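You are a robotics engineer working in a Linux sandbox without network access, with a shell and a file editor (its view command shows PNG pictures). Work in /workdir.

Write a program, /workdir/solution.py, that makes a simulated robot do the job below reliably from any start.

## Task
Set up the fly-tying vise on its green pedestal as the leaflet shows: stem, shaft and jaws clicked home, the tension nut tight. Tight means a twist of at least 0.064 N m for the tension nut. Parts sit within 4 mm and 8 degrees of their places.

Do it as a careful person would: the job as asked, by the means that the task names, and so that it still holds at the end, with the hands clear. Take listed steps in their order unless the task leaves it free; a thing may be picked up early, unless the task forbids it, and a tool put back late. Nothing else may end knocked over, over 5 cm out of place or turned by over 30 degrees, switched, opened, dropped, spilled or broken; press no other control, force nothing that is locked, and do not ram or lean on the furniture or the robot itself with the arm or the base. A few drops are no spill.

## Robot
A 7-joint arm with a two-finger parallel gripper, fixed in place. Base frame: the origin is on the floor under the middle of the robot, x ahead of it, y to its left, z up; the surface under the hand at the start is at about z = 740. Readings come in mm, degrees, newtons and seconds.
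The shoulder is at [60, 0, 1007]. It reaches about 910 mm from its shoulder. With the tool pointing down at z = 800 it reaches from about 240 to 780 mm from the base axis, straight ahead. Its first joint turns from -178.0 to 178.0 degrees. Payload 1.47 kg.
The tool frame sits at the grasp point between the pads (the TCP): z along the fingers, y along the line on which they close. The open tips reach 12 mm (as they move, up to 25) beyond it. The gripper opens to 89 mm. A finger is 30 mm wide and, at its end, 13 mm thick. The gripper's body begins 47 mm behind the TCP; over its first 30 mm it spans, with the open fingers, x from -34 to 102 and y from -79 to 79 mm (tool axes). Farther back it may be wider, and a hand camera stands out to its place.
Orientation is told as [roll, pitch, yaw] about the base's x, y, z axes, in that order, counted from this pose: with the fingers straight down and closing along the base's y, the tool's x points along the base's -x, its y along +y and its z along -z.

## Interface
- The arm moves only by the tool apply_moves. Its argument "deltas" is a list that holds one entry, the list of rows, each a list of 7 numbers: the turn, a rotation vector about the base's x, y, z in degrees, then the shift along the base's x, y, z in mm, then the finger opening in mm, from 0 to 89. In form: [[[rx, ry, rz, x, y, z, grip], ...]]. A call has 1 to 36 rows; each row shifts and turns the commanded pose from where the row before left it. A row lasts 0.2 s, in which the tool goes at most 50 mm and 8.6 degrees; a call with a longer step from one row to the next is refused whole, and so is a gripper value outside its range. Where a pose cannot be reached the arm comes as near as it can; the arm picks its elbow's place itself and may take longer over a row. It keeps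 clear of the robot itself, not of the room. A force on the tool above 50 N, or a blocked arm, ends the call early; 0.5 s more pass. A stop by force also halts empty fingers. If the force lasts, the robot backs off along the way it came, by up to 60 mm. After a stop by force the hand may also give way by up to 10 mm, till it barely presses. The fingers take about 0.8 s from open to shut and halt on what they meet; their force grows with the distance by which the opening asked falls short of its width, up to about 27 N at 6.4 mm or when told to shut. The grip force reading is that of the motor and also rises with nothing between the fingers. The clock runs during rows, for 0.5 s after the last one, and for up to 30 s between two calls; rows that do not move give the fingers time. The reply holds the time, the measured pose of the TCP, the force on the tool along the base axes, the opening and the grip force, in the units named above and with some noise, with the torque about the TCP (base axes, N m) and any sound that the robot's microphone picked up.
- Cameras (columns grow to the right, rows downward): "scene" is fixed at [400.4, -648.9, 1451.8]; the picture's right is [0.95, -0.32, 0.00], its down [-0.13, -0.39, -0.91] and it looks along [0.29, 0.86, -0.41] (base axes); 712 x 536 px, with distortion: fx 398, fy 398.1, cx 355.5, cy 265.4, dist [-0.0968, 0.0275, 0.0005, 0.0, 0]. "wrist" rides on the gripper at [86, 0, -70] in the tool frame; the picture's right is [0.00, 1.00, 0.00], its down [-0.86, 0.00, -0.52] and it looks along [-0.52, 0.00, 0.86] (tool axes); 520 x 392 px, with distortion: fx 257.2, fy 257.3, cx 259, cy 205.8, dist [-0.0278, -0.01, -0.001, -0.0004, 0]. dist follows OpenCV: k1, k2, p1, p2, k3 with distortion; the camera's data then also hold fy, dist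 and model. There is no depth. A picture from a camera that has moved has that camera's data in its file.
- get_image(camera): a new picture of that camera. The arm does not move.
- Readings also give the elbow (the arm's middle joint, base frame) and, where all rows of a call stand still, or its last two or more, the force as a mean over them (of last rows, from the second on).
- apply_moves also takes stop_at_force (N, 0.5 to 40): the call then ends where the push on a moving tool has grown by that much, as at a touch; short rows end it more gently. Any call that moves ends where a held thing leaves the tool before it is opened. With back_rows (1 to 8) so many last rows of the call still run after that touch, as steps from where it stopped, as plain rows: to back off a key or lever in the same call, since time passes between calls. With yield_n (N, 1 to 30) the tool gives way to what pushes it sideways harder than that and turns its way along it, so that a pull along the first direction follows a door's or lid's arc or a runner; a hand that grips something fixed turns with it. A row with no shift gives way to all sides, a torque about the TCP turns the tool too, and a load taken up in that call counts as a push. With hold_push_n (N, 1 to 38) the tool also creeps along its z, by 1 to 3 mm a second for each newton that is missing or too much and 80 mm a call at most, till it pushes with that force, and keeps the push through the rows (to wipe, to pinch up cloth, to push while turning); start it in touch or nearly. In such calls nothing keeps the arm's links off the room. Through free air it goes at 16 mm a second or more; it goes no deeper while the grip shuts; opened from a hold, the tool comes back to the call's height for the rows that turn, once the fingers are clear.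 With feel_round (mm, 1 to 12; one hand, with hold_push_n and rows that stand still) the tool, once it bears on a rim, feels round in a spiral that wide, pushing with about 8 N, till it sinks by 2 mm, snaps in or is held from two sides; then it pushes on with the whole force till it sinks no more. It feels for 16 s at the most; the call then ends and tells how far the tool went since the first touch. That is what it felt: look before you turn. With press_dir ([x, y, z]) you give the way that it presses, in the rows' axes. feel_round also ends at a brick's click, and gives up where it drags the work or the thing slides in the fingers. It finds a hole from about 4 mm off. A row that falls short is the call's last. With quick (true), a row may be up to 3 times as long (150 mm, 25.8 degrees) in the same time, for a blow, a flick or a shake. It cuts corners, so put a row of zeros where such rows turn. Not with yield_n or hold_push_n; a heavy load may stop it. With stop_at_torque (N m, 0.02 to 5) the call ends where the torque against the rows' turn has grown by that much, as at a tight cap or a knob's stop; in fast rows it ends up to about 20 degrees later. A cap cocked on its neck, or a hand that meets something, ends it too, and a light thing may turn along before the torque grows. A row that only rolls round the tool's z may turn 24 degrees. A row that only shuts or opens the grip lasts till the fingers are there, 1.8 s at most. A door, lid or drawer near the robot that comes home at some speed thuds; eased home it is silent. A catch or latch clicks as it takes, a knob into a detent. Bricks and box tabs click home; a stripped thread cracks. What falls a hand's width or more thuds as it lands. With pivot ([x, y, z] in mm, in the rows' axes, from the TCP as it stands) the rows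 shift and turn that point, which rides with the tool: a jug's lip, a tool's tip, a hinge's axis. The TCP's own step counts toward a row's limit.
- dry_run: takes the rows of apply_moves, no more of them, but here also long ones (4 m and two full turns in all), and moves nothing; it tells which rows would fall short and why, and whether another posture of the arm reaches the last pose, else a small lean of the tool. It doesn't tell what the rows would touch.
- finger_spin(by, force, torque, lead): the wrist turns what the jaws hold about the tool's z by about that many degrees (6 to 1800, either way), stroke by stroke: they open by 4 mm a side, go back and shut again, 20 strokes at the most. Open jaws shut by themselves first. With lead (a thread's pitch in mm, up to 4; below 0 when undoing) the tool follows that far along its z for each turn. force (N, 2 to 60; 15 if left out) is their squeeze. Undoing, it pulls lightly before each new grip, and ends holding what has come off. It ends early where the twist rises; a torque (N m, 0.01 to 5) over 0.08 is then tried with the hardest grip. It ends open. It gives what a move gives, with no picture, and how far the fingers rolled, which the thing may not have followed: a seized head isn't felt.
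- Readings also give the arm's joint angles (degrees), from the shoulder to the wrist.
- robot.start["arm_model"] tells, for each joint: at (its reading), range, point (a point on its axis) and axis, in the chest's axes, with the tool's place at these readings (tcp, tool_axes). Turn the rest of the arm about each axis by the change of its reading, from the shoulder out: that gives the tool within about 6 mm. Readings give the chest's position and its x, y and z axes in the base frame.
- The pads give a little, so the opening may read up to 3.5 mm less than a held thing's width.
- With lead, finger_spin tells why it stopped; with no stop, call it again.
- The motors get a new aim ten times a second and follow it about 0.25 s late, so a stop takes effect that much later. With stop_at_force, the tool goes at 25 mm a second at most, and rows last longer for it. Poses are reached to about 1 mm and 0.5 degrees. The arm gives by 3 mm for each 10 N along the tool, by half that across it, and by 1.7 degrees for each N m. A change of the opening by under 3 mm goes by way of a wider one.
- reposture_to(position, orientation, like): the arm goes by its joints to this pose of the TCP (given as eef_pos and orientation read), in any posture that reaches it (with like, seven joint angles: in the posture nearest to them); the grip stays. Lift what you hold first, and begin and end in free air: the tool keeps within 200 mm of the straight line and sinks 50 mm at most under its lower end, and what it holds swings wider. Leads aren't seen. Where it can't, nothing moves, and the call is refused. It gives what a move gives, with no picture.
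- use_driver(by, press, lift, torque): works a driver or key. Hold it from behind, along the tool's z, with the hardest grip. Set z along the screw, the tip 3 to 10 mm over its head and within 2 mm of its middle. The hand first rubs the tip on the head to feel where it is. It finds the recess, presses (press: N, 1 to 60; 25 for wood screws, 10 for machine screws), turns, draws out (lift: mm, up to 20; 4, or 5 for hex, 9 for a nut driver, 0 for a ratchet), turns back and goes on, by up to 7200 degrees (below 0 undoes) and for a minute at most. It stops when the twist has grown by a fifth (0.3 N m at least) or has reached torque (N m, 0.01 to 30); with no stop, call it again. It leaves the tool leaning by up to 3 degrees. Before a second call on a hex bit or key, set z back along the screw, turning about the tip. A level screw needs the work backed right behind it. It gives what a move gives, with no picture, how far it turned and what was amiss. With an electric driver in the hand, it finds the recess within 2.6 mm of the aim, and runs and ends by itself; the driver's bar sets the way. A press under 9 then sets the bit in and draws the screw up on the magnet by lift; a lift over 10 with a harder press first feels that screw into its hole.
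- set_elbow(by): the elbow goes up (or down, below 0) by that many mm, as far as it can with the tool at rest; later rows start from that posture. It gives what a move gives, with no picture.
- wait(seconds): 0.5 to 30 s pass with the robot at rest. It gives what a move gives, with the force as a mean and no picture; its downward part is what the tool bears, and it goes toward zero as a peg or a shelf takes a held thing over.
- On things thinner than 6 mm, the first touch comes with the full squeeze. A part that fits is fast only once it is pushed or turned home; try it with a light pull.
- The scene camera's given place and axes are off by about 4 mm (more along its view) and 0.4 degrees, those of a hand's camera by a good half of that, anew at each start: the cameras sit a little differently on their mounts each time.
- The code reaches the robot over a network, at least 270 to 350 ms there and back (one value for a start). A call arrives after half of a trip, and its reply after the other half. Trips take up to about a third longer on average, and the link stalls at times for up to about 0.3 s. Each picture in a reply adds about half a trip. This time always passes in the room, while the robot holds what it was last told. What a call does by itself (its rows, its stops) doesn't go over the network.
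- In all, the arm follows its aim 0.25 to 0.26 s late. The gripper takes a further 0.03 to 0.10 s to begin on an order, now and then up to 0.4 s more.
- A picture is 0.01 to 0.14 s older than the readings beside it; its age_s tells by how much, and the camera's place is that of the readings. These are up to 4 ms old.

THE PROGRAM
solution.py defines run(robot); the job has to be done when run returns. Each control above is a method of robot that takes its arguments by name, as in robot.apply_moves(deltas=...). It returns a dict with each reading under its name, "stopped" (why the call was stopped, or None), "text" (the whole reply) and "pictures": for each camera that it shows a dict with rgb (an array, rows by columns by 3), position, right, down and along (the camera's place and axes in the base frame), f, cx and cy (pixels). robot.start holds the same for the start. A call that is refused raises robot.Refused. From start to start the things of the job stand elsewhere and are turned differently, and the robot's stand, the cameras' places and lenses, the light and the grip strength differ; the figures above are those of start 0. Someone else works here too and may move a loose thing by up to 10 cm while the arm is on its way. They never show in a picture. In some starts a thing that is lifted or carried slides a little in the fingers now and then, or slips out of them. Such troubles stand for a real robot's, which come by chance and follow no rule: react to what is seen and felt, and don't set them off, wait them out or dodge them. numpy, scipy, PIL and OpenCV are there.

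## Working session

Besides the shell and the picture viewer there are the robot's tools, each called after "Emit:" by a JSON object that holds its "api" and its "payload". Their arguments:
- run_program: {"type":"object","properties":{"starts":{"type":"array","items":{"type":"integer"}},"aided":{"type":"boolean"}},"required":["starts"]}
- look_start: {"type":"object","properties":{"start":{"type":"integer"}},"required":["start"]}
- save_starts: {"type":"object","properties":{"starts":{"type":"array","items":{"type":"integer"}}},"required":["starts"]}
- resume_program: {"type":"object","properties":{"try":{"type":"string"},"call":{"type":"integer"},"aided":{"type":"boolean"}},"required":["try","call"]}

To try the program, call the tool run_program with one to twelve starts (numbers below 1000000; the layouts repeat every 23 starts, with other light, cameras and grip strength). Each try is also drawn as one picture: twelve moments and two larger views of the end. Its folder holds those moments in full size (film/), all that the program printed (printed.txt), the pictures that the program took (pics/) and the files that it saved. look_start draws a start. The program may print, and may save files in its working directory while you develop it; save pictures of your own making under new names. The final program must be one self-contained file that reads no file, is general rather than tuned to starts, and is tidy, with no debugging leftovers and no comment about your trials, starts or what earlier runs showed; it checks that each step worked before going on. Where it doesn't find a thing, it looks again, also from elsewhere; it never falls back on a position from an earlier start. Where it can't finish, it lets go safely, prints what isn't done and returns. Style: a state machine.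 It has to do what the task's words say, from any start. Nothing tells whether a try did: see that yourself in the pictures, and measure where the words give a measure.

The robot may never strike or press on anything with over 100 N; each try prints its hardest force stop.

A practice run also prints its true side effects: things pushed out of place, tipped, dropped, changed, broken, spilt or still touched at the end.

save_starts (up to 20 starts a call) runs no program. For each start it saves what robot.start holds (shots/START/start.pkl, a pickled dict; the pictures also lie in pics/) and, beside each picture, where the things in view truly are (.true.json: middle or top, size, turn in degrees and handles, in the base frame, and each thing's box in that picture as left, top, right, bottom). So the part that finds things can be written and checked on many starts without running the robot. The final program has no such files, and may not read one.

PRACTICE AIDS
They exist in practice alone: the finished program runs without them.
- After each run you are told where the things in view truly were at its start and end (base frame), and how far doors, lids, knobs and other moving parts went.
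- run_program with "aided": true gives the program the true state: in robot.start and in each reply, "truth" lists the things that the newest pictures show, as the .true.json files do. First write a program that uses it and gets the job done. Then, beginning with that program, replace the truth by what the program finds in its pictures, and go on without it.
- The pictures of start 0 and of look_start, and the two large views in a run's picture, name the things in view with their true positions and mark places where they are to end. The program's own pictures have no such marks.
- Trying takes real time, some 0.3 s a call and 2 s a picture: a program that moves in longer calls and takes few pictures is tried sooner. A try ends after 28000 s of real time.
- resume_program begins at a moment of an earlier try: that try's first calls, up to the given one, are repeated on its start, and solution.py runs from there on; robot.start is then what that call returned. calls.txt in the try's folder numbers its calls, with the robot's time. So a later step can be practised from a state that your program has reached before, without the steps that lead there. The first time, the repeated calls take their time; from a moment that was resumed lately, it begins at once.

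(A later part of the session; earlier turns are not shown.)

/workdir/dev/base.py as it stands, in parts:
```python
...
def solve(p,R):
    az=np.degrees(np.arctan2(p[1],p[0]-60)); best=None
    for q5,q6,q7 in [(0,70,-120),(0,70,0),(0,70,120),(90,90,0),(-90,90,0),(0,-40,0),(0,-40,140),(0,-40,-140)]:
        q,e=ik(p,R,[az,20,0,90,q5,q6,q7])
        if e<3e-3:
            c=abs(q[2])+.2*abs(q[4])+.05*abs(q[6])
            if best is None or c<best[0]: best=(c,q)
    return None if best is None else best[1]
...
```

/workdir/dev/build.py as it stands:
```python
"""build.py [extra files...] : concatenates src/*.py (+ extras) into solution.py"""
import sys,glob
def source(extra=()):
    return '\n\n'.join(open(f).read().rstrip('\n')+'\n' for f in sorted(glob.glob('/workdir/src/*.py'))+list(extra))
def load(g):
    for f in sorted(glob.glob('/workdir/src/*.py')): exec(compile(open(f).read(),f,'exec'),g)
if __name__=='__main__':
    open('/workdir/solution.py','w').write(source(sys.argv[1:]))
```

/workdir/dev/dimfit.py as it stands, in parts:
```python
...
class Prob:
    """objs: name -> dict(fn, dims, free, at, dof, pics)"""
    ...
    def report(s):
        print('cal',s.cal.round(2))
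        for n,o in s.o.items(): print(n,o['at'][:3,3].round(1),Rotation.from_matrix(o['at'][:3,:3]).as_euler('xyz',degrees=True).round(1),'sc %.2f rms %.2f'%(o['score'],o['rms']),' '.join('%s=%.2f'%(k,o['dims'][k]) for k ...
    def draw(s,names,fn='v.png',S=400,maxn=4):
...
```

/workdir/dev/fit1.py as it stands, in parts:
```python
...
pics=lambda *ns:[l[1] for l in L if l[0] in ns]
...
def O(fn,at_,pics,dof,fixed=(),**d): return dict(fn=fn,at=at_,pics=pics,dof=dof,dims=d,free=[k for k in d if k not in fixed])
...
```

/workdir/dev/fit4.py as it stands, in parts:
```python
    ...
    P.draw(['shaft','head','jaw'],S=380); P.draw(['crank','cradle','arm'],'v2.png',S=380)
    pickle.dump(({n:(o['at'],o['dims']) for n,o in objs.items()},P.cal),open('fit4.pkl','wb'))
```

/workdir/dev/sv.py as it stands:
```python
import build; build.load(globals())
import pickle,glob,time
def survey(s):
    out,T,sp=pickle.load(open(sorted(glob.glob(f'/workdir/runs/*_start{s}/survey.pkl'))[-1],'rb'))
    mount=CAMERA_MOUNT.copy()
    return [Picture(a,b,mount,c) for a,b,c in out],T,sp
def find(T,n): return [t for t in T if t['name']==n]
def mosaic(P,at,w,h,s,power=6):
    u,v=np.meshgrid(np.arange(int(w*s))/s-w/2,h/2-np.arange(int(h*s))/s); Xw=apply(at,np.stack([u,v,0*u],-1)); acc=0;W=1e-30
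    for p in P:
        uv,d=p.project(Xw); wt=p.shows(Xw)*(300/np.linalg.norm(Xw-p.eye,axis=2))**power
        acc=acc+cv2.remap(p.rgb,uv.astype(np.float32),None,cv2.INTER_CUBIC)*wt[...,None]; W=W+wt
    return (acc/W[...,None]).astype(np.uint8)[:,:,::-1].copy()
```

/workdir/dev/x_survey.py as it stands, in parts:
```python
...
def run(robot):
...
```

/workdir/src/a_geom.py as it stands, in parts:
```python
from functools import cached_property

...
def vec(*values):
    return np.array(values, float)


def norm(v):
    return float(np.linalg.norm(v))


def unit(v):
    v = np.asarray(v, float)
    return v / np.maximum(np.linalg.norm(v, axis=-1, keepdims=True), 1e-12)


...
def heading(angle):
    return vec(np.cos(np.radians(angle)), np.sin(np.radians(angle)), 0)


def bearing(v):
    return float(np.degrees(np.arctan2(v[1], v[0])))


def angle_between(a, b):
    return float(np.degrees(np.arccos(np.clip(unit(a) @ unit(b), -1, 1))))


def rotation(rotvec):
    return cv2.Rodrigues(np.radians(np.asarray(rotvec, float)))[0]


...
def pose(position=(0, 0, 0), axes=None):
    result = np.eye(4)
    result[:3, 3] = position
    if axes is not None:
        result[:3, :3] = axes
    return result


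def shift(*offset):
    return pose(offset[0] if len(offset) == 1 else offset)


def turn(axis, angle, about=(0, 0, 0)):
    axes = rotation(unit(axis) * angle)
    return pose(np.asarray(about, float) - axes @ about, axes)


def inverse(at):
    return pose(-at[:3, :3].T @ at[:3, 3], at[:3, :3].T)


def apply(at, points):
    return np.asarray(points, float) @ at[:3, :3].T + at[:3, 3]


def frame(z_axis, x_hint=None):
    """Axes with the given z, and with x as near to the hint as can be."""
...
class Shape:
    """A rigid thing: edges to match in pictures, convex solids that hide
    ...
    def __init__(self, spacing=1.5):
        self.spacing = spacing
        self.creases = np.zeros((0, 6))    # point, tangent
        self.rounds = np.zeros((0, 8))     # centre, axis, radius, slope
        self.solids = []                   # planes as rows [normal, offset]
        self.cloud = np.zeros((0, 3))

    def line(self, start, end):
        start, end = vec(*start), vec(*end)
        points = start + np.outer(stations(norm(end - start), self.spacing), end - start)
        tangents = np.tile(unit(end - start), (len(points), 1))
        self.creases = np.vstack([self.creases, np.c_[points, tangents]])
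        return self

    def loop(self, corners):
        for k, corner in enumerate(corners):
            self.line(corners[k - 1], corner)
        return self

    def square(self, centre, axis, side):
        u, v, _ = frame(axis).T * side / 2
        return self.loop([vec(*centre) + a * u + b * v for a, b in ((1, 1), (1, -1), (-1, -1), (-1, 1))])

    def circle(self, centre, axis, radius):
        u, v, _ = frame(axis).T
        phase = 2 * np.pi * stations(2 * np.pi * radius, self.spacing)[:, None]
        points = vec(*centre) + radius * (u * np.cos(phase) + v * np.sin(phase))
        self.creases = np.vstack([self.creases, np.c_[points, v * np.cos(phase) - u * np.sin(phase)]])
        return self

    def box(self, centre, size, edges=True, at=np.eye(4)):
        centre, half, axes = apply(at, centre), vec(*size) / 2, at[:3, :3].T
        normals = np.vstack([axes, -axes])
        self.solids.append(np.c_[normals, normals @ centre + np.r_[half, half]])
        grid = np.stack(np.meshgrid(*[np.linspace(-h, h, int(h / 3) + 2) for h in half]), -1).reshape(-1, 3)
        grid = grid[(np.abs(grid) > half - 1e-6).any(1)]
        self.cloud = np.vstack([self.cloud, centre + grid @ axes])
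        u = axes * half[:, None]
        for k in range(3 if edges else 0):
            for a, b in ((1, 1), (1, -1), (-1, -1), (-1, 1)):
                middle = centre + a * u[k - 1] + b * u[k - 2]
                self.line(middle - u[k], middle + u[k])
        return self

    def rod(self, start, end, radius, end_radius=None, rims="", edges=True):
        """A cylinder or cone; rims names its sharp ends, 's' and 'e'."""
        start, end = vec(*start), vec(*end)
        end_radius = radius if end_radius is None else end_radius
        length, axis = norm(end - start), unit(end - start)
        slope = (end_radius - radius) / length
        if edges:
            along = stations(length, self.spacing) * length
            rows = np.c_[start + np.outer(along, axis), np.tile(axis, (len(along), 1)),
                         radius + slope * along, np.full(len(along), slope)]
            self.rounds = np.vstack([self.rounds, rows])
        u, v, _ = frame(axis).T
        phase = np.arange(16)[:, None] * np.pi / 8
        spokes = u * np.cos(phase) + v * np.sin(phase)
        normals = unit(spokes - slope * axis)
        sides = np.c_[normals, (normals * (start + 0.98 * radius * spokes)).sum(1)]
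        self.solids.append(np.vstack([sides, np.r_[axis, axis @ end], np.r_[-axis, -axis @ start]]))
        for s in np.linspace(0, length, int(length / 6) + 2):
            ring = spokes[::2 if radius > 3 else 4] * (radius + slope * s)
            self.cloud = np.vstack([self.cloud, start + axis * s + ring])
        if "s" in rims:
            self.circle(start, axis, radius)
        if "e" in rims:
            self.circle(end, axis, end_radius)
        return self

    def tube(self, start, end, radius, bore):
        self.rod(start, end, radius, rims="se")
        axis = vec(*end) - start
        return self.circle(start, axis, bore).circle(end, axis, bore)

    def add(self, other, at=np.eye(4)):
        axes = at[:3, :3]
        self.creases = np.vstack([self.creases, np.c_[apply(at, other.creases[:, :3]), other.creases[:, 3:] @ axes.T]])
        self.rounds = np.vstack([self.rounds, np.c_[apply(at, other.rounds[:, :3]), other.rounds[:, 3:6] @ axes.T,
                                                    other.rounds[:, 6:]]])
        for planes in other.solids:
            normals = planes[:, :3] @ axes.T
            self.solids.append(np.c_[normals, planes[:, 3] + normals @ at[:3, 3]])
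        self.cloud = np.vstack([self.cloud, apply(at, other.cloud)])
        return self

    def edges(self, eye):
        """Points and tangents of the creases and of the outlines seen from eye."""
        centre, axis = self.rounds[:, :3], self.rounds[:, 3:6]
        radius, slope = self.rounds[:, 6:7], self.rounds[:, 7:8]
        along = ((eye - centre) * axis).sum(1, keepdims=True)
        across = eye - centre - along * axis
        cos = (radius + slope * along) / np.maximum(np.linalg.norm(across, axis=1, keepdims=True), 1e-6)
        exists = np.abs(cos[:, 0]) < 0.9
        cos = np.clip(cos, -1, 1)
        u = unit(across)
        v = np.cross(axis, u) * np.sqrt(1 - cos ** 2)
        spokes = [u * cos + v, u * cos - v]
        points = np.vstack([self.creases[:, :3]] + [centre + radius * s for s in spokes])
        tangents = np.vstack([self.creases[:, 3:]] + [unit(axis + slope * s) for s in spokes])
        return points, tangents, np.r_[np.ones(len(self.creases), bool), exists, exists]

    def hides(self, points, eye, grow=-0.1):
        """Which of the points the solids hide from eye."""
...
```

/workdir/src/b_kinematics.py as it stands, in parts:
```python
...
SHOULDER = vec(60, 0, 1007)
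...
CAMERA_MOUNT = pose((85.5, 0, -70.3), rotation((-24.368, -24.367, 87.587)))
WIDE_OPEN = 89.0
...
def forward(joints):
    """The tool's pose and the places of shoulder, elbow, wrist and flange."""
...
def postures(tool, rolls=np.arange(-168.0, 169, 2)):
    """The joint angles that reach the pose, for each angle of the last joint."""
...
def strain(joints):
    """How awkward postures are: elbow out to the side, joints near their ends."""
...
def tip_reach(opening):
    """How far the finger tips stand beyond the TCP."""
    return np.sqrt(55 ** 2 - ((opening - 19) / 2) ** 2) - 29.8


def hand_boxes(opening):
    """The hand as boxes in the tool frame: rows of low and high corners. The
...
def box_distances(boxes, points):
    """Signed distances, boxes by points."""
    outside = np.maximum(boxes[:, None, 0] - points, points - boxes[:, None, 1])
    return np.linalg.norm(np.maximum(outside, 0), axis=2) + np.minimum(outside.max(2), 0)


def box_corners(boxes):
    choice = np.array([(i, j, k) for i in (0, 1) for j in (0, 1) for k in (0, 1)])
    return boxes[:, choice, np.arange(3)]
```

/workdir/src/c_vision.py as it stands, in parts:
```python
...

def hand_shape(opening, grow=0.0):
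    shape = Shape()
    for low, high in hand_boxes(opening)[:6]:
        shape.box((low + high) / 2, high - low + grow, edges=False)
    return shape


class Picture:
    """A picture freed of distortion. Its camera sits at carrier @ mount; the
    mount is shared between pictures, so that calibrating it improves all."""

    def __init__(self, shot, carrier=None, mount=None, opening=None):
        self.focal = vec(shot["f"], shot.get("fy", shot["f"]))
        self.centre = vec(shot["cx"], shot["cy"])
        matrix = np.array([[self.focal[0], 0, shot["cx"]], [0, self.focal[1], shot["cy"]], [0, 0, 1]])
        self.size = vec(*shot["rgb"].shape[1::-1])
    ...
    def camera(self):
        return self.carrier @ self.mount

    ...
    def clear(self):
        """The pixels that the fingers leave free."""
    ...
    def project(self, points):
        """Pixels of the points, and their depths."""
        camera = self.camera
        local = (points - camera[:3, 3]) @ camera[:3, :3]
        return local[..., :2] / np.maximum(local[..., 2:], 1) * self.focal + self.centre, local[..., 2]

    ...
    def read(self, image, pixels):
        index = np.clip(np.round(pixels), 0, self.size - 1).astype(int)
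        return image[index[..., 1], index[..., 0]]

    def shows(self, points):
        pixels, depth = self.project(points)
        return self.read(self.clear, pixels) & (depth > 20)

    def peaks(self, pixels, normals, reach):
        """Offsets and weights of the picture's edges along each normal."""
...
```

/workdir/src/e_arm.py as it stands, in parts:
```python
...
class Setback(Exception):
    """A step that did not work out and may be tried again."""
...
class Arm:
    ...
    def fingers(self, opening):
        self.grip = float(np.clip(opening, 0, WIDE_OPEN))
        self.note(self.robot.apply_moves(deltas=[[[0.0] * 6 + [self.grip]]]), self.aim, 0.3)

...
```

View /workdir/dev/v.png

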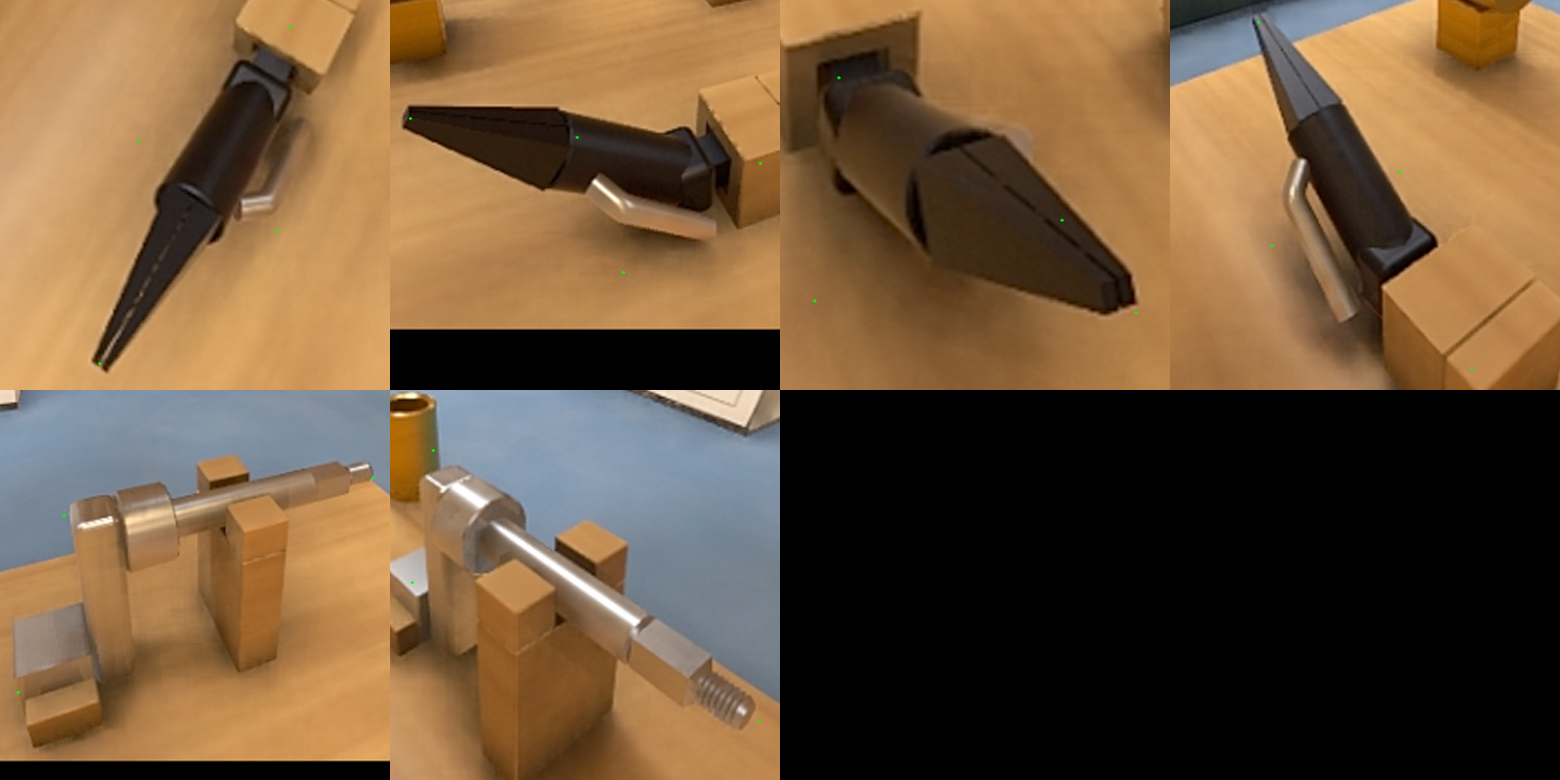

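```bash
cd /workdir; cat >> src/c_vision.py <<'E'


ROUGH = ((9, 3.5), (7, 2.5), (5, 1.7), (4, 1.1), (3, 0.8))
FINE = ROUGH[2:]


def visible_edges(shape, at, picture, screens=()):
    """The shape's edge points that the picture shows, with their pixels and
    their normals in the picture. Screens are (shape, pose) pairs in the way."""
    eye = apply(inverse(at), picture.eye)
    points, tangents, exists = shape.edges(eye)
    points, tangents = points[exists], tangents[exists]
    placed = apply(at, points)
    pixels, depth = picture.project(placed)
    along = picture.project(placed + 0.1 * tangents @ at[:3, :3].T)[0] - pixels
    keep = picture.shows(placed) & (np.linalg.norm(along, axis=1) * depth > 0.025 * picture.focal[0])
    keep[keep] = ~shape.hides(points[keep], eye)
    for other, other_at in screens:
        back = inverse(other_at)
        keep[keep] = ~other.hides(apply(back, placed[keep]), apply(back, picture.eye), -0.4)
    along = unit(along[keep])
    return placed[keep], pixels[keep], np.c_[-along[:, 1], along[:, 0]]


@dataclass
class Match:
    at: np.ndarray
    score: float
    points: int


def fit(shape, guess, spread, pictures, screens=(), schedule=ROUGH, calibrate=False):
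    """Moves the shape until its edges lie on the pictures' edges. The spread
    tells how far it may be from the guess: three shifts and three turns.
    With calibrate, the camera's mount on the hand is corrected as well."""
    at = guess.copy()
    limits = np.r_[spread, (2, 2, 3, 0.3, 0.3, 0.3) if calibrate else [1e-4] * 6, [0.25] * 3 * len(pictures)]
    total = np.zeros(len(limits))
    for reach, sigma in schedule:
        rows, offsets, weights = [], [], []
        for k, picture in enumerate(pictures):
            points, pixels, normals = visible_edges(shape, at, picture, screens)
            if len(points) < 4:
                continue
            axes, depth = picture.camera[:3, :3], picture.project(points)[1]
            pull = np.c_[normals * picture.focal, -(normals * (pixels - picture.centre)).sum(1)] / depth[:, None]
            pull = pull @ axes.T
            row = np.zeros((len(points), len(limits)))
            row[:, :6] = np.c_[pull, np.radians(np.cross(points - at[:3, 3], pull))]
            row[:, 6:12] = -np.c_[pull @ axes, np.radians(np.cross(points - picture.eye, pull)) @ axes]
            row[:, 12 + 3 * k:15 + 3 * k] = -pull
            slack = row[:, 12:] @ total[12:]
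            offset, weight = picture.peaks(pixels + slack[:, None] * normals, normals, reach)
            rows.append(row), offsets.append(offset), weights.append(weight)
        if not rows:
            return Match(guess, 0.0, 0)
        rows, offsets, weights = np.vstack(rows), np.vstack(offsets), np.vstack(weights)
        stiffness, change = 6 * sigma ** 2 / limits ** 2, np.zeros(len(limits))
        for _ in range(8):
            belief = weights * np.exp(-0.5 * ((offsets - (rows @ change)[:, None]) / sigma) ** 2)
            belief /= belief.sum(1, keepdims=True) + 0.1
            change = np.linalg.solve(rows.T @ (rows * belief.sum(1)[:, None]) + np.diag(stiffness),
                                     rows.T @ (belief * offsets).sum(1) - stiffness * total)
        total += change
        at = pose(at[:3, 3] + change[:3], rotation(change[3:6]) @ at[:3, :3])
        if calibrate:
            pictures[0].mount[:] = pictures[0].mount @ pose(change[6:9], rotation(change[9:12]))
    agreement = (weights * np.exp(-0.5 * ((offsets - (rows @ change)[:, None]) / 0.8) ** 2)).max(1)
    return Match(at, float(agreement.sum() / (len(agreement) + 5)), len(agreement))
E
sed -i 's/^from functools import cached_property$/from dataclasses import dataclass\nfrom functools import cached_property/' src/a_geom.py
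cat > src/d_parts.py <<'E'
# ---------------------------------------------------------------------------
# The kit. Places on the vise are given in the pedestal's frame: its origin is
# on the table under its middle, x runs to the socket's end, and the pegs are
# on the side of -y.
# ---------------------------------------------------------------------------

TABLE = 740.0
BOARD_SIDE, BOARD_TOP = 250.0, 8.0
PEDESTAL_SIZE = vec(170, 110, 16)
SOCKET = vec(50, 18, 37.6)
RED_PEG, YELLOW_PEG, RING = vec(-22, -33.7, 16), vec(18, -33.7, 16), vec(-62.4, -31.8, 16)
STEM_FOOT = vec(50, 18, 17.4)
AXLE = STEM_FOOT + (0, 0, 164)
LEVEL = frame(X, Z)


@dataclass
class Pinch:
    """A way to hold a part: the pads close along across, on the stretch from
    start to end, and the hand likes to come along approach."""
    start: tuple
    end: tuple
    across: np.ndarray
    width: float
    approach: np.ndarray
    cost: float = 0.0


@dataclass
class Part:
    name: str
    shape: Shape
    goal: np.ndarray            # its pose on the vise
    way: np.ndarray             # the direction in which it goes on
    depth: float                # its travel from first touch to home
    pinches: list
    spins: int = 1              # how many turns about its z leave it the same
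    flip: np.ndarray = None     # the half turn that leaves it the same

    def __post_init__(self):
        self.twins = [turn(Z, 360 * k / self.spins) for k in range(self.spins)]
        if self.flip is not None:
            self.twins += [self.flip @ twin for twin in self.twins]
        self.middle = (self.shape.cloud.min(0) + self.shape.cloud.max(0)) / 2
        self.radius = np.linalg.norm(self.shape.cloud - self.middle, axis=1).max()


def slab(shape, x0, x1, width, z0, z1, **options):
    return shape.box(((x0 + x1) / 2, 0, (z0 + z1) / 2), (x1 - x0, width, z1 - z0), **options)


def upright(radius, bore, height):
    return Shape().tube((0, 0, 0), (0, 0, height), radius, bore)


def round_pinch(radius, low, high, cost=0.0):
    return Pinch((0, 0, low), (0, 0, high), Y, 2 * radius, -Z, cost)


def ring_part(name, radius, bore, height, goal, way, depth):
    return Part(name, upright(radius, bore, height), goal, way, depth, [round_pinch(radius, 0, height)],
                24, turn(X, 180, (0, 0, height / 2)))


def spool(name, peg):
    shape = Shape().tube((0, 0, 27), (0, 0, 29), 10.8, 3.2).tube((0, 0, 0), (0, 0, 2), 10.8, 3.2)
    shape.rod((0, 0, 2), (0, 0, 27), 10)
    return Part(name, shape, shift(peg), -Z, 20, [round_pinch(10.3, 0, 29)], 24, turn(X, 180, (0, 0, 14.5)))


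def cup():
    return Part("stacker cup", upright(9.3, 7.4, 32), shift(RING), -Z, 7.5, [round_pinch(9.3, 10, 32)], 24)


def funnel():
    shape = Shape().rod((0, 0, 24), (0, 0, 36), 10.7, rims="se").circle((0, 0, 36), Z, 8.8)
    shape.rod((0, 0, 0), (0, 0, 24), 6.95, rims="s")
    return Part("stacker funnel", shape, shift(RING + 8 * Z), -Z, 24, [round_pinch(10.7, 24, 36)], 24)


def stem():
    shape = Shape(2).box((0, 0, 10), (8.6, 8.6, 20)).rod((0, 0, 20), (0, 0, 60.2), 6.3, rims="se")
    shape.rod((0, 0, 60.2), (0, 0, 135.1), 4.66, rims="e")
    shape.spacing = 1
    shape.box((0, 0, 143.1), (6.4, 6.4, 16))
    pinches = [Pinch((0, 0, 110), (0, 0, 135), heading(a), 9.3, -Z, 0.01 * (a % 90 > 0)) for a in (0, 30, 60)]
    return Part("stem", shape, shift(STEM_FOOT), -Z, 20, pinches, 4)


def cradle():
    shape = upright(9.8, 5.2, 13.2)
    shape.spacing = 3
    shape.rod((-9.8, 0, 7.7), (-132, 0, 7.7), 2.1).rod((-142, 0, 17), (-142, 0, 81), 2.1)
    shape.rod((-132, 0, 7.7), (-142, 0, 17), 2.1, edges=False)
    for side in (-1, 1):
        shape.rod((-142, 0, 81), (-142, 14 * side, 92), 1.8)
    return Part("bobbin cradle", shape, shift(STEM_FOOT + 70.2 * Z), -Z, 81, [round_pinch(9.8, 0, 13.2)])


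def sight_arm():
    shape = upright(9.85, 5.5, 13.4)
    shape.spacing = 2
    shape.rod((0, 9.85, 6.7), (0, 36, 6.7), 2.4).rod((-10, 45.4, 6.7), (-81.8, 45.4, 6.7), 2.4)
    shape.rod((0, 36, 6.7), (-10, 45.4, 6.7), 2.4, edges=False).box((-99.4, 45.4, 11.8), (35, 10.6, 20.4))
    for side in (-1.85, 1.85):
        shape.line((-81.8, 45.4 + side, 22), (-116.9, 45.4 + side, 22))
    return Part("sight arm", shape, shift(STEM_FOOT + 98.9 * Z), -Z, 52, [Pinch((0, 0, 0), (0, 0, 13.4), X, 19.7, -Z)])


def plate():
    shape = Shape(3).box((0, 0, 31.3), (84.5, 2.4, 62.6))
    pinches = [Pinch((0, 0, 40), (0, 0, 62.6), Y, 2.4, -Z)]
    return Part("sight plate", shape, shift(STEM_FOOT + (-99.4, 45.4, 108)), -Z, 13, pinches, 2,
                turn(X, 180, (0, 0, 31.3)))


def head():
    shape = Shape().rod((-15.6, 0, 0), (-11, 0, 0), 12.8, rims="se").circle((-15.6, 0, 0), X, 4.5)
    shape.rod((-11, 0, 0), (13.7, 0, 0), 10.85, rims="se").circle((13.7, 0, 0), X, 5.3)
    slab(shape, -8.4, 8.4, 16.8, -29, -9.5)
    pinches = [Pinch((-1, 0, -9), (-1, 0, 9), X, 29.3, -Z)]
    return Part("head", shape, shift(AXLE), -Z, 16, pinches)


def shaft():
    shape = slab(Shape(), -33.5, -18.9, 14.7, -37.7, -23.1).square((-33.5, 0, -30.4), X, 9)
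    slab(shape, -18.9, -10.5, 9, -37.7, 7.2)
    shape.rod((-9.7, 0, 0), (0, 0, 0), 7.7, rims="se").rod((0, 0, 0), (34, 0, 0), 3.9, rims="e")
    slab(shape, 34, 43.4, 5.6, -2.8, 2.8).rod((43.4, 0, 0), (51.5, 0, 0), 2.3)
    pinches = [Pinch((-22, 0, -27), (-6, 0, 0), Y, 15.2, -Z)]
    return Part("shaft", shape, shift(AXLE - 15.6 * X), X, 51.5, pinches)


def crank():
    shape = Shape().box((0, 0, 0), (17.8, 17.8, 9.4)).square((0, 0, 4.7), Z, 7.4).square((0, 0, -4.7), Z, 7.4)
    shape.rod((8.9, 0, 0), (50.4, 0, 0), 2.3).rod((50.4, 0, 0), (55.9, 0, 0), 3.3, 6.3)
    shape.rod((55.9, 0, 0), (62, 0, 0), 6.3).rod((62, 0, 0), (68.1, 0, 0), 6.3, 3.3)
    pinches = [Pinch((0, 0, -4.7), (0, 0, 4.7), Y, 17.8, -Z)]
    return Part("crank", shape, pose(AXLE + 22.6 * X, LEVEL), -X, 18, pinches, 1, turn(X, 180))


def jaw():
    shape = slab(slab(Shape(), -5.9, 0, 10.6, -5.3, 5.3), 0, 14, 7.5, -3.75, 3.75)
    shape.rod((-4, 0, 0), (-26.4, 0, 15.2), 5.85, rims="e").rod((-26.4, 0, 15.2), (-45.8, 0, 28.4), 4.5, 0.7, edges=False)
    shape.rod((-19, -10, 9), (-1, -10.5, -2), 1.7, edges=False)
    up = vec(0.563, 0, 0.827)
    for i, j in ((1, 1), (1, -1), (-1, 1), (-1, -1)):
        shape.line(vec(-26.4, 0, 15.2) + 4.45 * i * Y + 4.25 * j * up, vec(-45.8, 0, 28.4) + i * Y + 1.2 * j * up)
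    pinches = [Pinch((-8, -3.1, 2.7), (-25, -3.1, 14.2), Y, 17.9, -Z)]
    return Part("jaws", shape, shift(AXLE + (-49.1, 0, -30.4)), X, 14, pinches)


PARTS = {part.name: part for part in (
    spool("red spool", RED_PEG), spool("yellow spool", YELLOW_PEG), cup(), funnel(), stem(),
    ring_part("stop collar", 10.65, 5.65, 10, shift(STEM_FOOT + 60.2 * Z), -Z, 91),
    cradle(),
    ring_part("spacer sleeve", 7.9, 4.95, 15.5, shift(STEM_FOOT + 83.4 * Z), -Z, 68),
    sight_arm(), plate(), head(), shaft(),
    ring_part("washer", 9.8, 4.2, 4, pose(AXLE + 13.7 * X, LEVEL), -X, 22),
    crank(),
    ring_part("tension nut", 10.65, 3.8, 10, pose(AXLE + 27.4 * X, LEVEL), -X, 8.5),
    jaw())}


def pedestal_shape():
    length, width, height = PEDESTAL_SIZE
    shape = Shape(1.5).box((0, 0, height / 2), PEDESTAL_SIZE, edges=False)
    shape.box((*SOCKET[:2], (height + SOCKET[2]) / 2), (21.8, 21.8, SOCKET[2] - height)).square(SOCKET, Z, 10.7)
    for peg in (RED_PEG, YELLOW_PEG):
        shape.rod(peg, peg + 17.7 * Z, 2.85, rims="s").rod(peg + 17.7 * Z, peg + 19.5 * Z, 2.85, 1.4, edges=False)
    shape.tube(RING, RING + 7 * Z, 12.8, 10)
    shape.spacing = 5
    return shape.loop([(a * (length / 2 - 1), b * (width / 2 - 1), height - 1)
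                       for a, b in ((1, 1), (1, -1), (-1, -1), (-1, 1))])


def board_shape(pegs, blocks):
    """A board with its top at z = 0: pegs as x, y, radius, blocks as x, y, size."""
    half = BOARD_SIDE / 2
    shape = Shape(6).loop([(half, half, 0), (half, -half, 0), (-half, -half, 0), (-half, half, 0)])
    shape.cloud = shape.creases[:, :3]
    shape.spacing = 2
    for x, y, radius in pegs:
        shape.rod((x, y, 0), (x, y, 8), radius, rims="e")
    for x, y, size in blocks:
        shape.box((x, y, size[2] / 2), size)
    return shape


PEDESTAL = pedestal_shape()
BOARDS = {
    "stem board": board_shape([(95.5, 27, 4.5), (96, -34, 4.5), (96, -95.5, 4.5), (34.5, -96, 4.5), (-36.5, -96, 3),
                               (-92.5, -96, 3)],
                              [(-95, 94.5, (22, 22, 20)), (-20, 106, (62, 13, 12))]),
    "head board": board_shape([(-90, -38, 6), (60, -29.5, 6), (60, 25.5, 3.5), (-61, -97, 13), (10, -96.5, 11.5),
                               (-37, -36, 6)],
                              [(-18, 18, (16, 19, 17)), (50, 85, (10, 28, 41)), (9, 85, (14, 28, 6))]),
}
E
cd dev; cat > t_fix.py <<'E'
from fit4 import *
D,cal=pickle.load(open('fit4.pkl','rb'))
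H=D['head'][0]@shift(87,-84.5,0); H[2,3]=748
S=D['stem'][0]; S=at(*S[:2,3],748,bearing(D['plate'][0][:3,0]))@shift(95,-94.5,0)
for n in('head','shaft','jaw'): print(n,(inverse(H)@D[n][0])[:3,3].round(1))
print('nut',apply(inverse(H),D['nut'][0][:3,3]).round(1),'plate',(inverse(S)@D['plate'][0])[:3,3].round(1),D['stem'],D['ped'])
def blocks(**k):
    m=Shape()
    for i in sorted(set(s[0] for s in k)): m.box((k[i+'x'],k[i+'y'],k[i+'h']/2),(k[i+'l'],k[i+'w'],k[i+'h']))
    return m
o=dict(j=O(blocks,H,pics('jaw'),[],ax=-19,ay=17,al=17,aw=18,ah=17),
 s=O(blocks,H,pics('shaft'),[],ax=48,ay=86,al=10,aw=26,ah=34,bx=9,by=74,bl=11,bw=6,bh=6),
 p=O(blocks,S,pics('plate'),[],ax=-20,ay=106,al=62,aw=14,ah=12))
P=Prob(o,cal,False); P.run([(12,5),(10,4),(8,3),(6,2),(6,2),(5,1.6),(4,1.3),(4,1),(3,.8)]); P.report(); P.draw(['j','s','p'],S=330)
E
python t_fix.py | tr -d '\n' | sed 's/np.float64//g; s/\(\.[0-9][0-9]\)[0-9]*/\1/g; s/  */ /g'
```

```text
head [-87. 84.5 29.6]shaft [33. 84.8 37.9]jaw [-34.3 14.5 8.3]nut [-36.6 -39.9 9.4] plate [-20.5 104.6 0. ] (array([[ 6.99e-01, 7.14e-01, 6.16e-05, 2.43e+02], [-7.14e-01, 6.99e-01, -5.50e-04, 5.81e+02], [-4.36e-04, 3.41e-04, 9.99e-01, 7.47e+02], [ 0.00e+00, 0.00e+00, 0.00e+00, 1.00e+00]]), {'r0': (6.30), 'z1': (60.60), 'r1': (4.65), 'z2': (135.46), 'q': (6.38), 'z3': (151.46), 'bw': (23.71), 'bh': (21.06)}) (array([[-7.07e-01, 7.07e-01, 0.00e+00, 5.45e+02], [-7.07e-01, -7.07e-01, 0.00e+00, 2.36e+02], [ 0.00e+00, 0.00e+00, 1.00e+00, 7.41e+02], [ 0.00e+00, 0.00e+00, 0.00e+00, 1.00e+00]]), {'h': (16.19), 'sx': (49.69), 'sy': (17.97), 's': (21.65), 'top': (37.05), 'hole': (10.70), 'p1': (17.76), 'p2': (-22.05), 'py': (-33.56), 'pr': (2.86), 'ph': (33.30), 'rx': (-62.69), 'ry': (-31.43), 'ro': (12.67), 'ri': (9.87), 'rh': (23.03), 'L': 167.5, 'W':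 106})cal [ 1.57 -0.82 -1.43 -0.13 -0.1 0.13 0. ]j [651.4 25.9 748. ] [ 0. 0. -44.] sc 0.58 rms 0.56 ax=-20.49 ay=14.67 al=18.78 aw=17.93 ah=17.68s [651.4 25.9 748. ] [ 0. 0. -44.] sc 0.39 rms 0.67 ax=49.22 ay=84.62 al=9.76 aw=24.80 ah=33.25 bx=6.94 by=72.18 bl=13.73 bw=-0.00 bh=9.74p [241.6 447.7 748. ] [ 0. 0. -45.9] sc 0.47 rms 0.65 ax=-22.43 ay=107.11 al=53.50 aw=3.86 ah=1.26
```

View /workdir/dev/v.png

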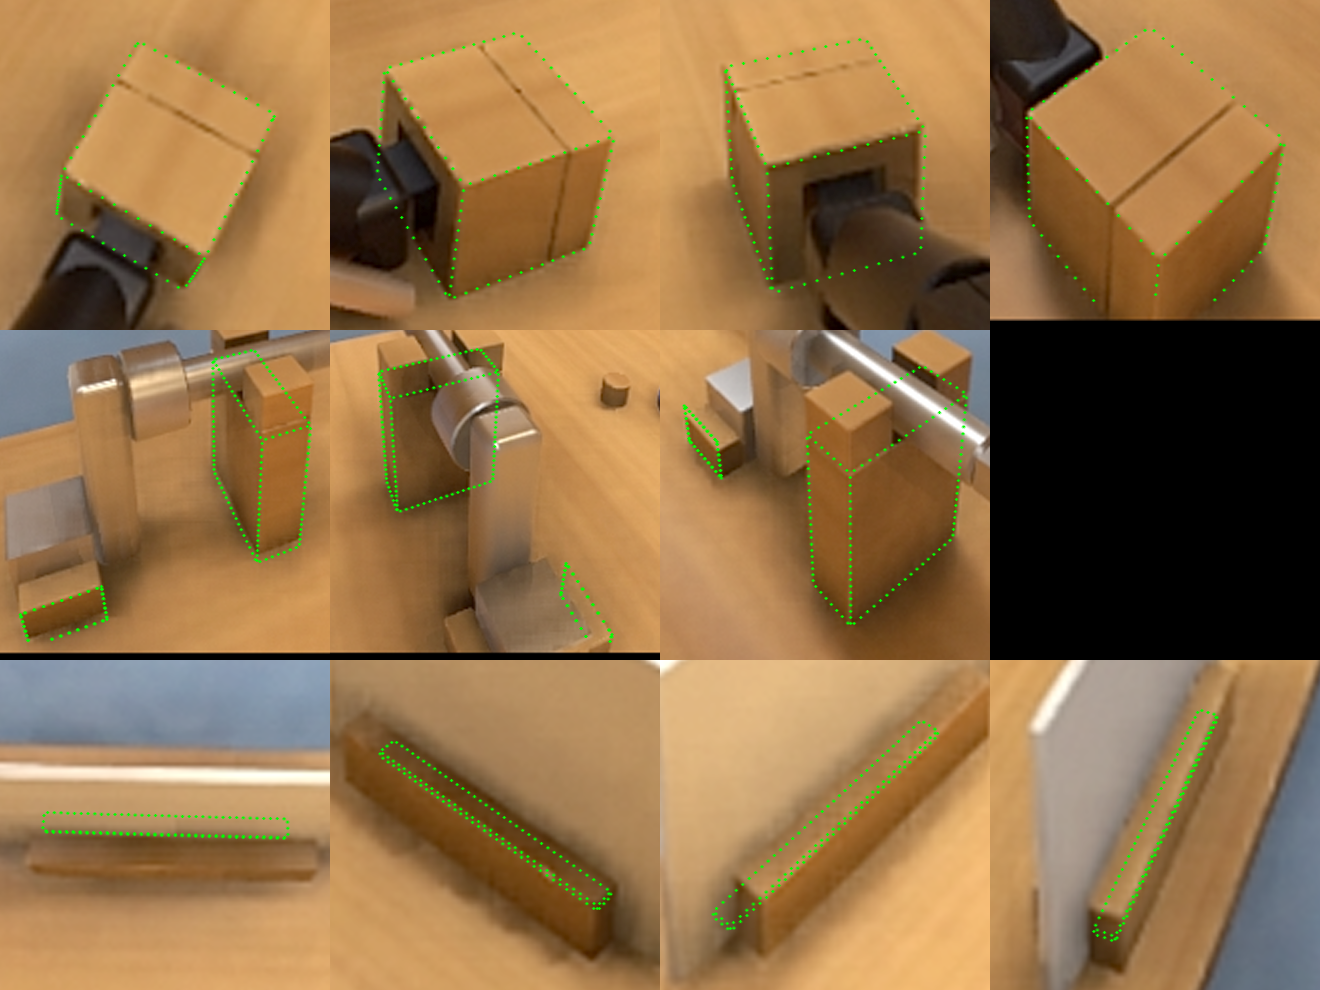

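```bash
cd /workdir; python - <<'E'
import re
s=open('src/d_parts.py').read()
s=s.replace("[(-95, 94.5, (22, 22, 20)), (-20, 106, (62, 13, 12))]","[(-95, 94.5, (23.5, 23.5, 20.5)), (-20.5, 104.6, (62, 12, 10))]")
s=s.replace("(-37, -36, 6)]","(-36.6, -40, 6)]")
s=s.replace("[(-18, 18, (16, 19, 17)), (50, 85, (10, 28, 41)), (9, 85, (14, 28, 6))]","[(-20.5, 14.6, (18.8, 18, 17.5)), (49.2, 84.6, (10, 25, 33)), (7, 84.6, (14, 25, 9))]")
open('src/d_parts.py','w').write(s)
E
cat > src/f_plan.py <<'E'
# ---------------------------------------------------------------------------
# What stands where, and planning of moves, views and grasps that keep clear.
# ---------------------------------------------------------------------------

FINGER_MARGIN, BODY_MARGIN, FLOOR_MARGIN = 1.5, 5.0, 0.7
FINGER_PLAY = 9.0
LIFT = 45.0


class World:
    def __init__(self):
        self.shapes, self.poses = {}, {}
        self.floor = TABLE
        self.cache = {}

    def put(self, name, shape, at):
        self.shapes[name], self.poses[name] = shape, at
        self.cache = {}

    def drop(self, name):
        self.shapes.pop(name, None), self.poses.pop(name, None)
        self.cache = {}

    def cloud(self, skip=()):
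        if skip not in self.cache:
            clouds = [apply(self.poses[name], shape.cloud) for name, shape in self.shapes.items() if name not in skip]
            self.cache[skip] = np.vstack(clouds + [np.zeros((1, 3))])
        return self.cache[skip]

    def level(self, points, grow=0.0):
        """The height of what lies under each point: table, board or pedestal."""
        heights = np.full(len(points), self.floor)
        slabs = [(name, vec(BOARD_SIDE, BOARD_SIDE), BOARD_TOP) for name in BOARDS]
        for name, size, top in slabs + [("pedestal", PEDESTAL_SIZE[:2], PEDESTAL_SIZE[2])]:
            if name in self.poses:
                over = (np.abs(apply(inverse(self.poses[name]), points)[:, :2]) < size / 2 + grow).all(1)
                heights[over] = np.maximum(heights[over], TABLE + top)
        return heights

    def screens(self, point, skip=(), within=130):
        """The things near a point that may hide it."""
        return [(shape, self.poses[name]) for name, shape in self.shapes.items() if name not in skip
                and np.linalg.norm(apply(self.poses[name], shape.cloud) - point, axis=1).min() < within]

    def box_room(self, at, boxes, margins, skip):
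        """How much farther than their margins the boxes are from all things."""
        corners = apply(at, box_corners(boxes).reshape(-1, 3))
        heights = (corners[:, 2] - self.level(corners, 1.0)).reshape(-1, 8).min(1)
        room = (heights - np.where(margins > FINGER_MARGIN, margins, FLOOR_MARGIN)).min()
        if room >= 0:
            cloud = self.cloud(skip)
            near = cloud[((cloud > corners.min(0) - 30) & (cloud < corners.max(0) + 30)).all(1)]
            if len(near):
                room = min(room, (box_distances(boxes, apply(inverse(at), near)).min(1) - margins).min())
        return min(room, 25.0)

    def hand_room(self, tool, opening, skip=()):
        boxes = hand_boxes(opening)
        return self.box_room(tool, boxes, np.where(np.arange(len(boxes)) < 4, FINGER_MARGIN, BODY_MARGIN), skip)

    def arm_room(self, joints):
        tool, (_, elbow, wrist, flange) = forward(joints)
        centres = np.array([elbow, (elbow + wrist) / 2, (elbow + 3 * wrist) / 4, wrist, flange,
                            flange - 55 * tool[:3, 2], flange - 110 * tool[:3, 2]])
        radii = vec(75, 65, 65, 75, 55, 55, 60)
        cloud = self.cloud()
        cloud = cloud[cloud[:, 2] > centres[:, 2].min() - 100]
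        room = (centres[:, 2] - radii - self.floor - 20).min()
        if len(cloud):
            room = min(room, (np.linalg.norm(cloud - centres[:, None], axis=2).min(1) - radii).min())
        ends = np.vstack([centres[3:], apply(tool, [(0, 0, 0), (90, 0, -85)])])
        trunk = np.c_[ends[:, :2] - SHOULDER[:2], np.maximum(ends[:, 2] - SHOULDER[2] - 40, 0)]
        return min(room, np.linalg.norm(trunk, axis=1).min() - 175)

    def room(self, joints, opening, load=None):
        """Room of the arm and hand, and of a load given as (shape, pose in the hand)."""
        tool = forward(joints)[0]
        room = min(self.arm_room(joints) + 10, self.hand_room(tool, opening))
        if load and room >= 0:
            room = min(room, self.box_room(tool @ load[1], load[0].bounds, np.full(len(load[0].bounds), 2.0), ()))
        return room

    def posture(self, tool, near=None, loyalty=400.0):
        """The best posture for a pose, and its cost; None if there is none."""
        options = postures(tool)
        if len(options):
            costs = strain(options)
            if near is not None:
                costs = costs + np.abs(options - near).max(1) / loyalty
            for k in np.argsort(costs)[:48:8]:
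                if self.arm_room(options[k]) >= 0:
                    return options[k], costs[k]
        return None

    def passable(self, start, end, opening, load, needs):
        count = int(np.abs(end - start).max() / 2.5) + 2
        shares = np.arange(1, count) / count
        for share in shares[np.argsort(np.arange(count - 1) % 4, kind="stable")]:
            need = min(18.0, needs[0] + 120 * share, needs[1] + 120 * (1 - share))
            if self.room(start + (end - start) * share, opening, load) < need:
                return False
        return True

    def route(self, start, goal, opening, load=None):
        """Postures that lead from start to goal, higher up if need be."""
        def raised(joints, height):
            found = self.posture(shift(0, 0, height) @ forward(joints)[0], joints, 20.0) if height else (joints,)
            return found and found[0]

        def passable(first, second):
            key = (first.tobytes(), second.tobytes())
            if key not in known:
                needs = [min(self.room(joints, opening, load), 18) - 3 for joints in (first, second)]
                known[key] = first is second or self.passable(first, second, opening, load, needs)
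            return known[key]

        known = {}
        heights = (0, 50, 110, 190)
        ups = [[(h, q) for h in heights if (q := raised(joints, h)) is not None] for joints in (start, goal)]
        pairs = sorted(((h1 + h2, k1, k2) for k1, (h1, _) in enumerate(ups[0]) for k2, (h2, _) in enumerate(ups[1])))
        middle = (start + goal) / 2
        home = vec(bearing(forward(start)[0][:3, 3] + forward(goal)[0][:3, 3] - 2 * SHOULDER), -15, 0, 85,
                   middle[4], 60, middle[6])
        for via in ([], [home]):
            for _, k1, k2 in pairs:
                stops = [start, ups[0][k1][1]] + via + [ups[1][k2][1], goal]
                if all(passable(a, b) for a, b in zip(stops, stops[1:])):
                    return [a + (b - a) * (k + 1) / n for a, b in zip(stops, stops[1:]) if a is not b
                            for n in [int(np.abs(b - a).max() / 75) + 1] for k in range(n)]
        raise Setback("no clear way for the arm")

    def views(self, target, count, distance, start, skip=(), leans=(0, 28), seen=()):
        """Postures from which the hand's camera sees a point from several sides."""
        options = []
        for side in range(0, 360, 30):
            for lean in leans:
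                tool = view_pose(target, side, lean, distance)
                found = self.posture(tool, start) if self.hand_room(tool, WIDE_OPEN) > 12 else None
                if found and found[1] < 4:
                    options.append((found[1], found[0], apply(tool, CAMERA_MOUNT[:3, 3])))
        screens = self.screens(target, skip)
        options = [(cost + 3 * any(shape.hides(apply(inverse(at), [target]), apply(inverse(at), eye), 3)[0]
                                   for shape, at in screens), joints, eye) for cost, joints, eye in options]
        chosen, eyes = [], list(seen)
        while options and len(chosen) < count:
            def merit(option):
                spread = min([angle_between(option[2] - target, eye - target) for eye in eyes] + [55])
                return spread / 18 - option[0]
            _, joints, eye = options.pop(max(range(len(options)), key=lambda k: merit(options[k])))
            chosen.append(joints), eyes.append(eye)
        return sorted(chosen, key=lambda joints: joints[6], reverse=bool(start[6] > 0))


def view_pose(target, side, lean, distance):
    """The tool's pose with its camera on that side of the target, which it sees
    above the fingers."""
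    axes = frame(-Z * np.cos(np.radians(lean)) - heading(side) * np.sin(np.radians(lean)), heading(side))
    return pose(target - axes @ (CAMERA_MOUNT[:3, 3] + distance * unit(vec(-0.22, 0, 1))), axes)


@dataclass
class Grasp:
    tool: np.ndarray        # the tool's pose in the part's frame
    width: float
    cost: float


def grasps(part):
    """All ways to hold the part, the best first."""
    found = []
    for pinch in part.pinches:
        line = np.linspace(pinch.start, pinch.end, 21)
        length, tip = norm(line[-1] - line[0]), tip_reach(pinch.width)
        boxes = np.concatenate([hand_boxes(pinch.width + 2.4)[:4], hand_boxes(pinch.width)[4:]])
        margins = np.where(np.arange(len(boxes)) < 4, 0, 4)[:, None]
        for lean in (0, 10, -10, 20, -20, 32, -32, 45, -45, 60, -60, 75, -75, 90, -90, 120, -120, 150, -150, 180):
            approach = rotation(pinch.across * lean) @ pinch.approach
            axes = frame(approach, np.cross(pinch.across, approach))
            local = line @ axes
            for aside in (0, 6, -6, 11, -11):
                for beyond in (12, 6, 2, -1.2, -3, -6, -10, -15):
                    origin = vec(local[10, 0] - aside, local[10, 1], local[:, 2].max() + beyond - tip)
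                    on_pad = (np.abs(local[:, 0] - origin[0]) < 14) & (np.abs(local[:, 2] - origin[2] - tip + 19) < 19)
                    held = on_pad.mean() * length
                    tool = pose(axes @ origin, axes)
                    if held < min(0.6 * length, 9) or (box_distances(
                            boxes, apply(inverse(tool), part.shape.cloud)) < margins).any():
                        continue
                    cost = (pinch.cost + abs(lean) / 40 + abs(aside) / 25 + 2 * (1 - held / min(length, 16)) * (held < 16)
                            + abs(beyond + 1.2) / 40)
                    found += [Grasp(tool @ turn(Z, half), pinch.width, cost) for half in (0, 180)]
    return sorted(found, key=lambda grasp: grasp.cost)
E
python - <<'E'
s=open('/workdir/src/a_geom.py').read()
s=s.replace('''        self.cloud = np.zeros((0, 3))

    def line''','''        self.cloud = np.zeros((0, 3))
        self.bounds = np.zeros((0, 2, 3))  # a box round each solid

    def skin(self, points):
        self.cloud = np.vstack([self.cloud, points])
        self.bounds = np.vstack([self.bounds, [[points.min(0), points.max(0)]]])

    def line''')
s=s.replace("        self.cloud = np.vstack([self.cloud, centre + grid @ axes])\n","        self.skin(centre + grid @ axes)\n")
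s=s.replace('''        for s in np.linspace(0, length, int(length / 6) + 2):
            ring = spokes[::2 if radius > 3 else 4] * (radius + slope * s)
            self.cloud = np.vstack([self.cloud, start + axis * s + ring])
''','''        self.skin(np.vstack([start + axis * s + spokes[::1 if radius > 7 else 2 if radius > 3 else 4] * (radius + slope * s)
                             for s in np.linspace(0, length, int(length / 6) + 2)]))
''')
a=s.index("    def add(self, other"); b=s.index("    def edges(self")
s=s[:a]+s[b:]
open('/workdir/src/a_geom.py','w').write(s)
s=open('/workdir/src/c_vision.py').read()
a=s.index("def hand_shape"); b=s.index("class Picture")
open('/workdir/src/c_vision.py','w').write(s[:a]+s[b:])
E
cd dev; cat > t_g.py <<'E'
from sv import *
for n,p in PARTS.items():
    t=time.time(); G=grasps(p); print(n,len(G),'%.2f s'%(time.time()-t),len(p.shape.cloud),G[0].cost.round(2),G[0].tool[:3,3].round(1))
E
python t_g.py
```

```text
red spool 1152 0.15 s 160 0.0 [ 0.   0.  26.4]
yellow spool 1152 0.14 s 160 0.0 [ 0.   0.  26.4]
stacker cup 1088 0.11 s 112 0.0 [ 0.   0.  36.4]
stacker funnel 830 0.08 s 112 0.08 [ 0.   0.  47.2]
stem 1992 0.50 s 252 0.29 [  0.   0. 145.]
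stop collar 852 0.05 s 48 0.08 [ 0.   0.  23.2]
bobbin cradle 586 0.11 s 248 0.08 [ 0.   0.  23.2]
spacer sleeve 956 0.06 s 64 0.08 [ 0.   0.  23.2]
sight arm 786 0.11 s 246 0.08 [ 0.   0.  23.2]
sight plate 396 0.18 s 384 0.0 [ 0.   0.  65.8]
head 1032 0.11 s 196 0.0 [-1.   0.  17.2]
shaft 630 0.17 s 258 0.0 [-14.    0.   -0.6]
washer 700 0.05 s 32 0.08 [ 0.   0.  23.2]
crank 752 0.09 s 140 0.08 [ 0.   0.  18.5]
tension nut 852 0.06 s 48 0.08 [ 0.   0.  23.2]
jaws 824 0.10 s 160 0.0 [-16.5  -3.1  29.1]
```

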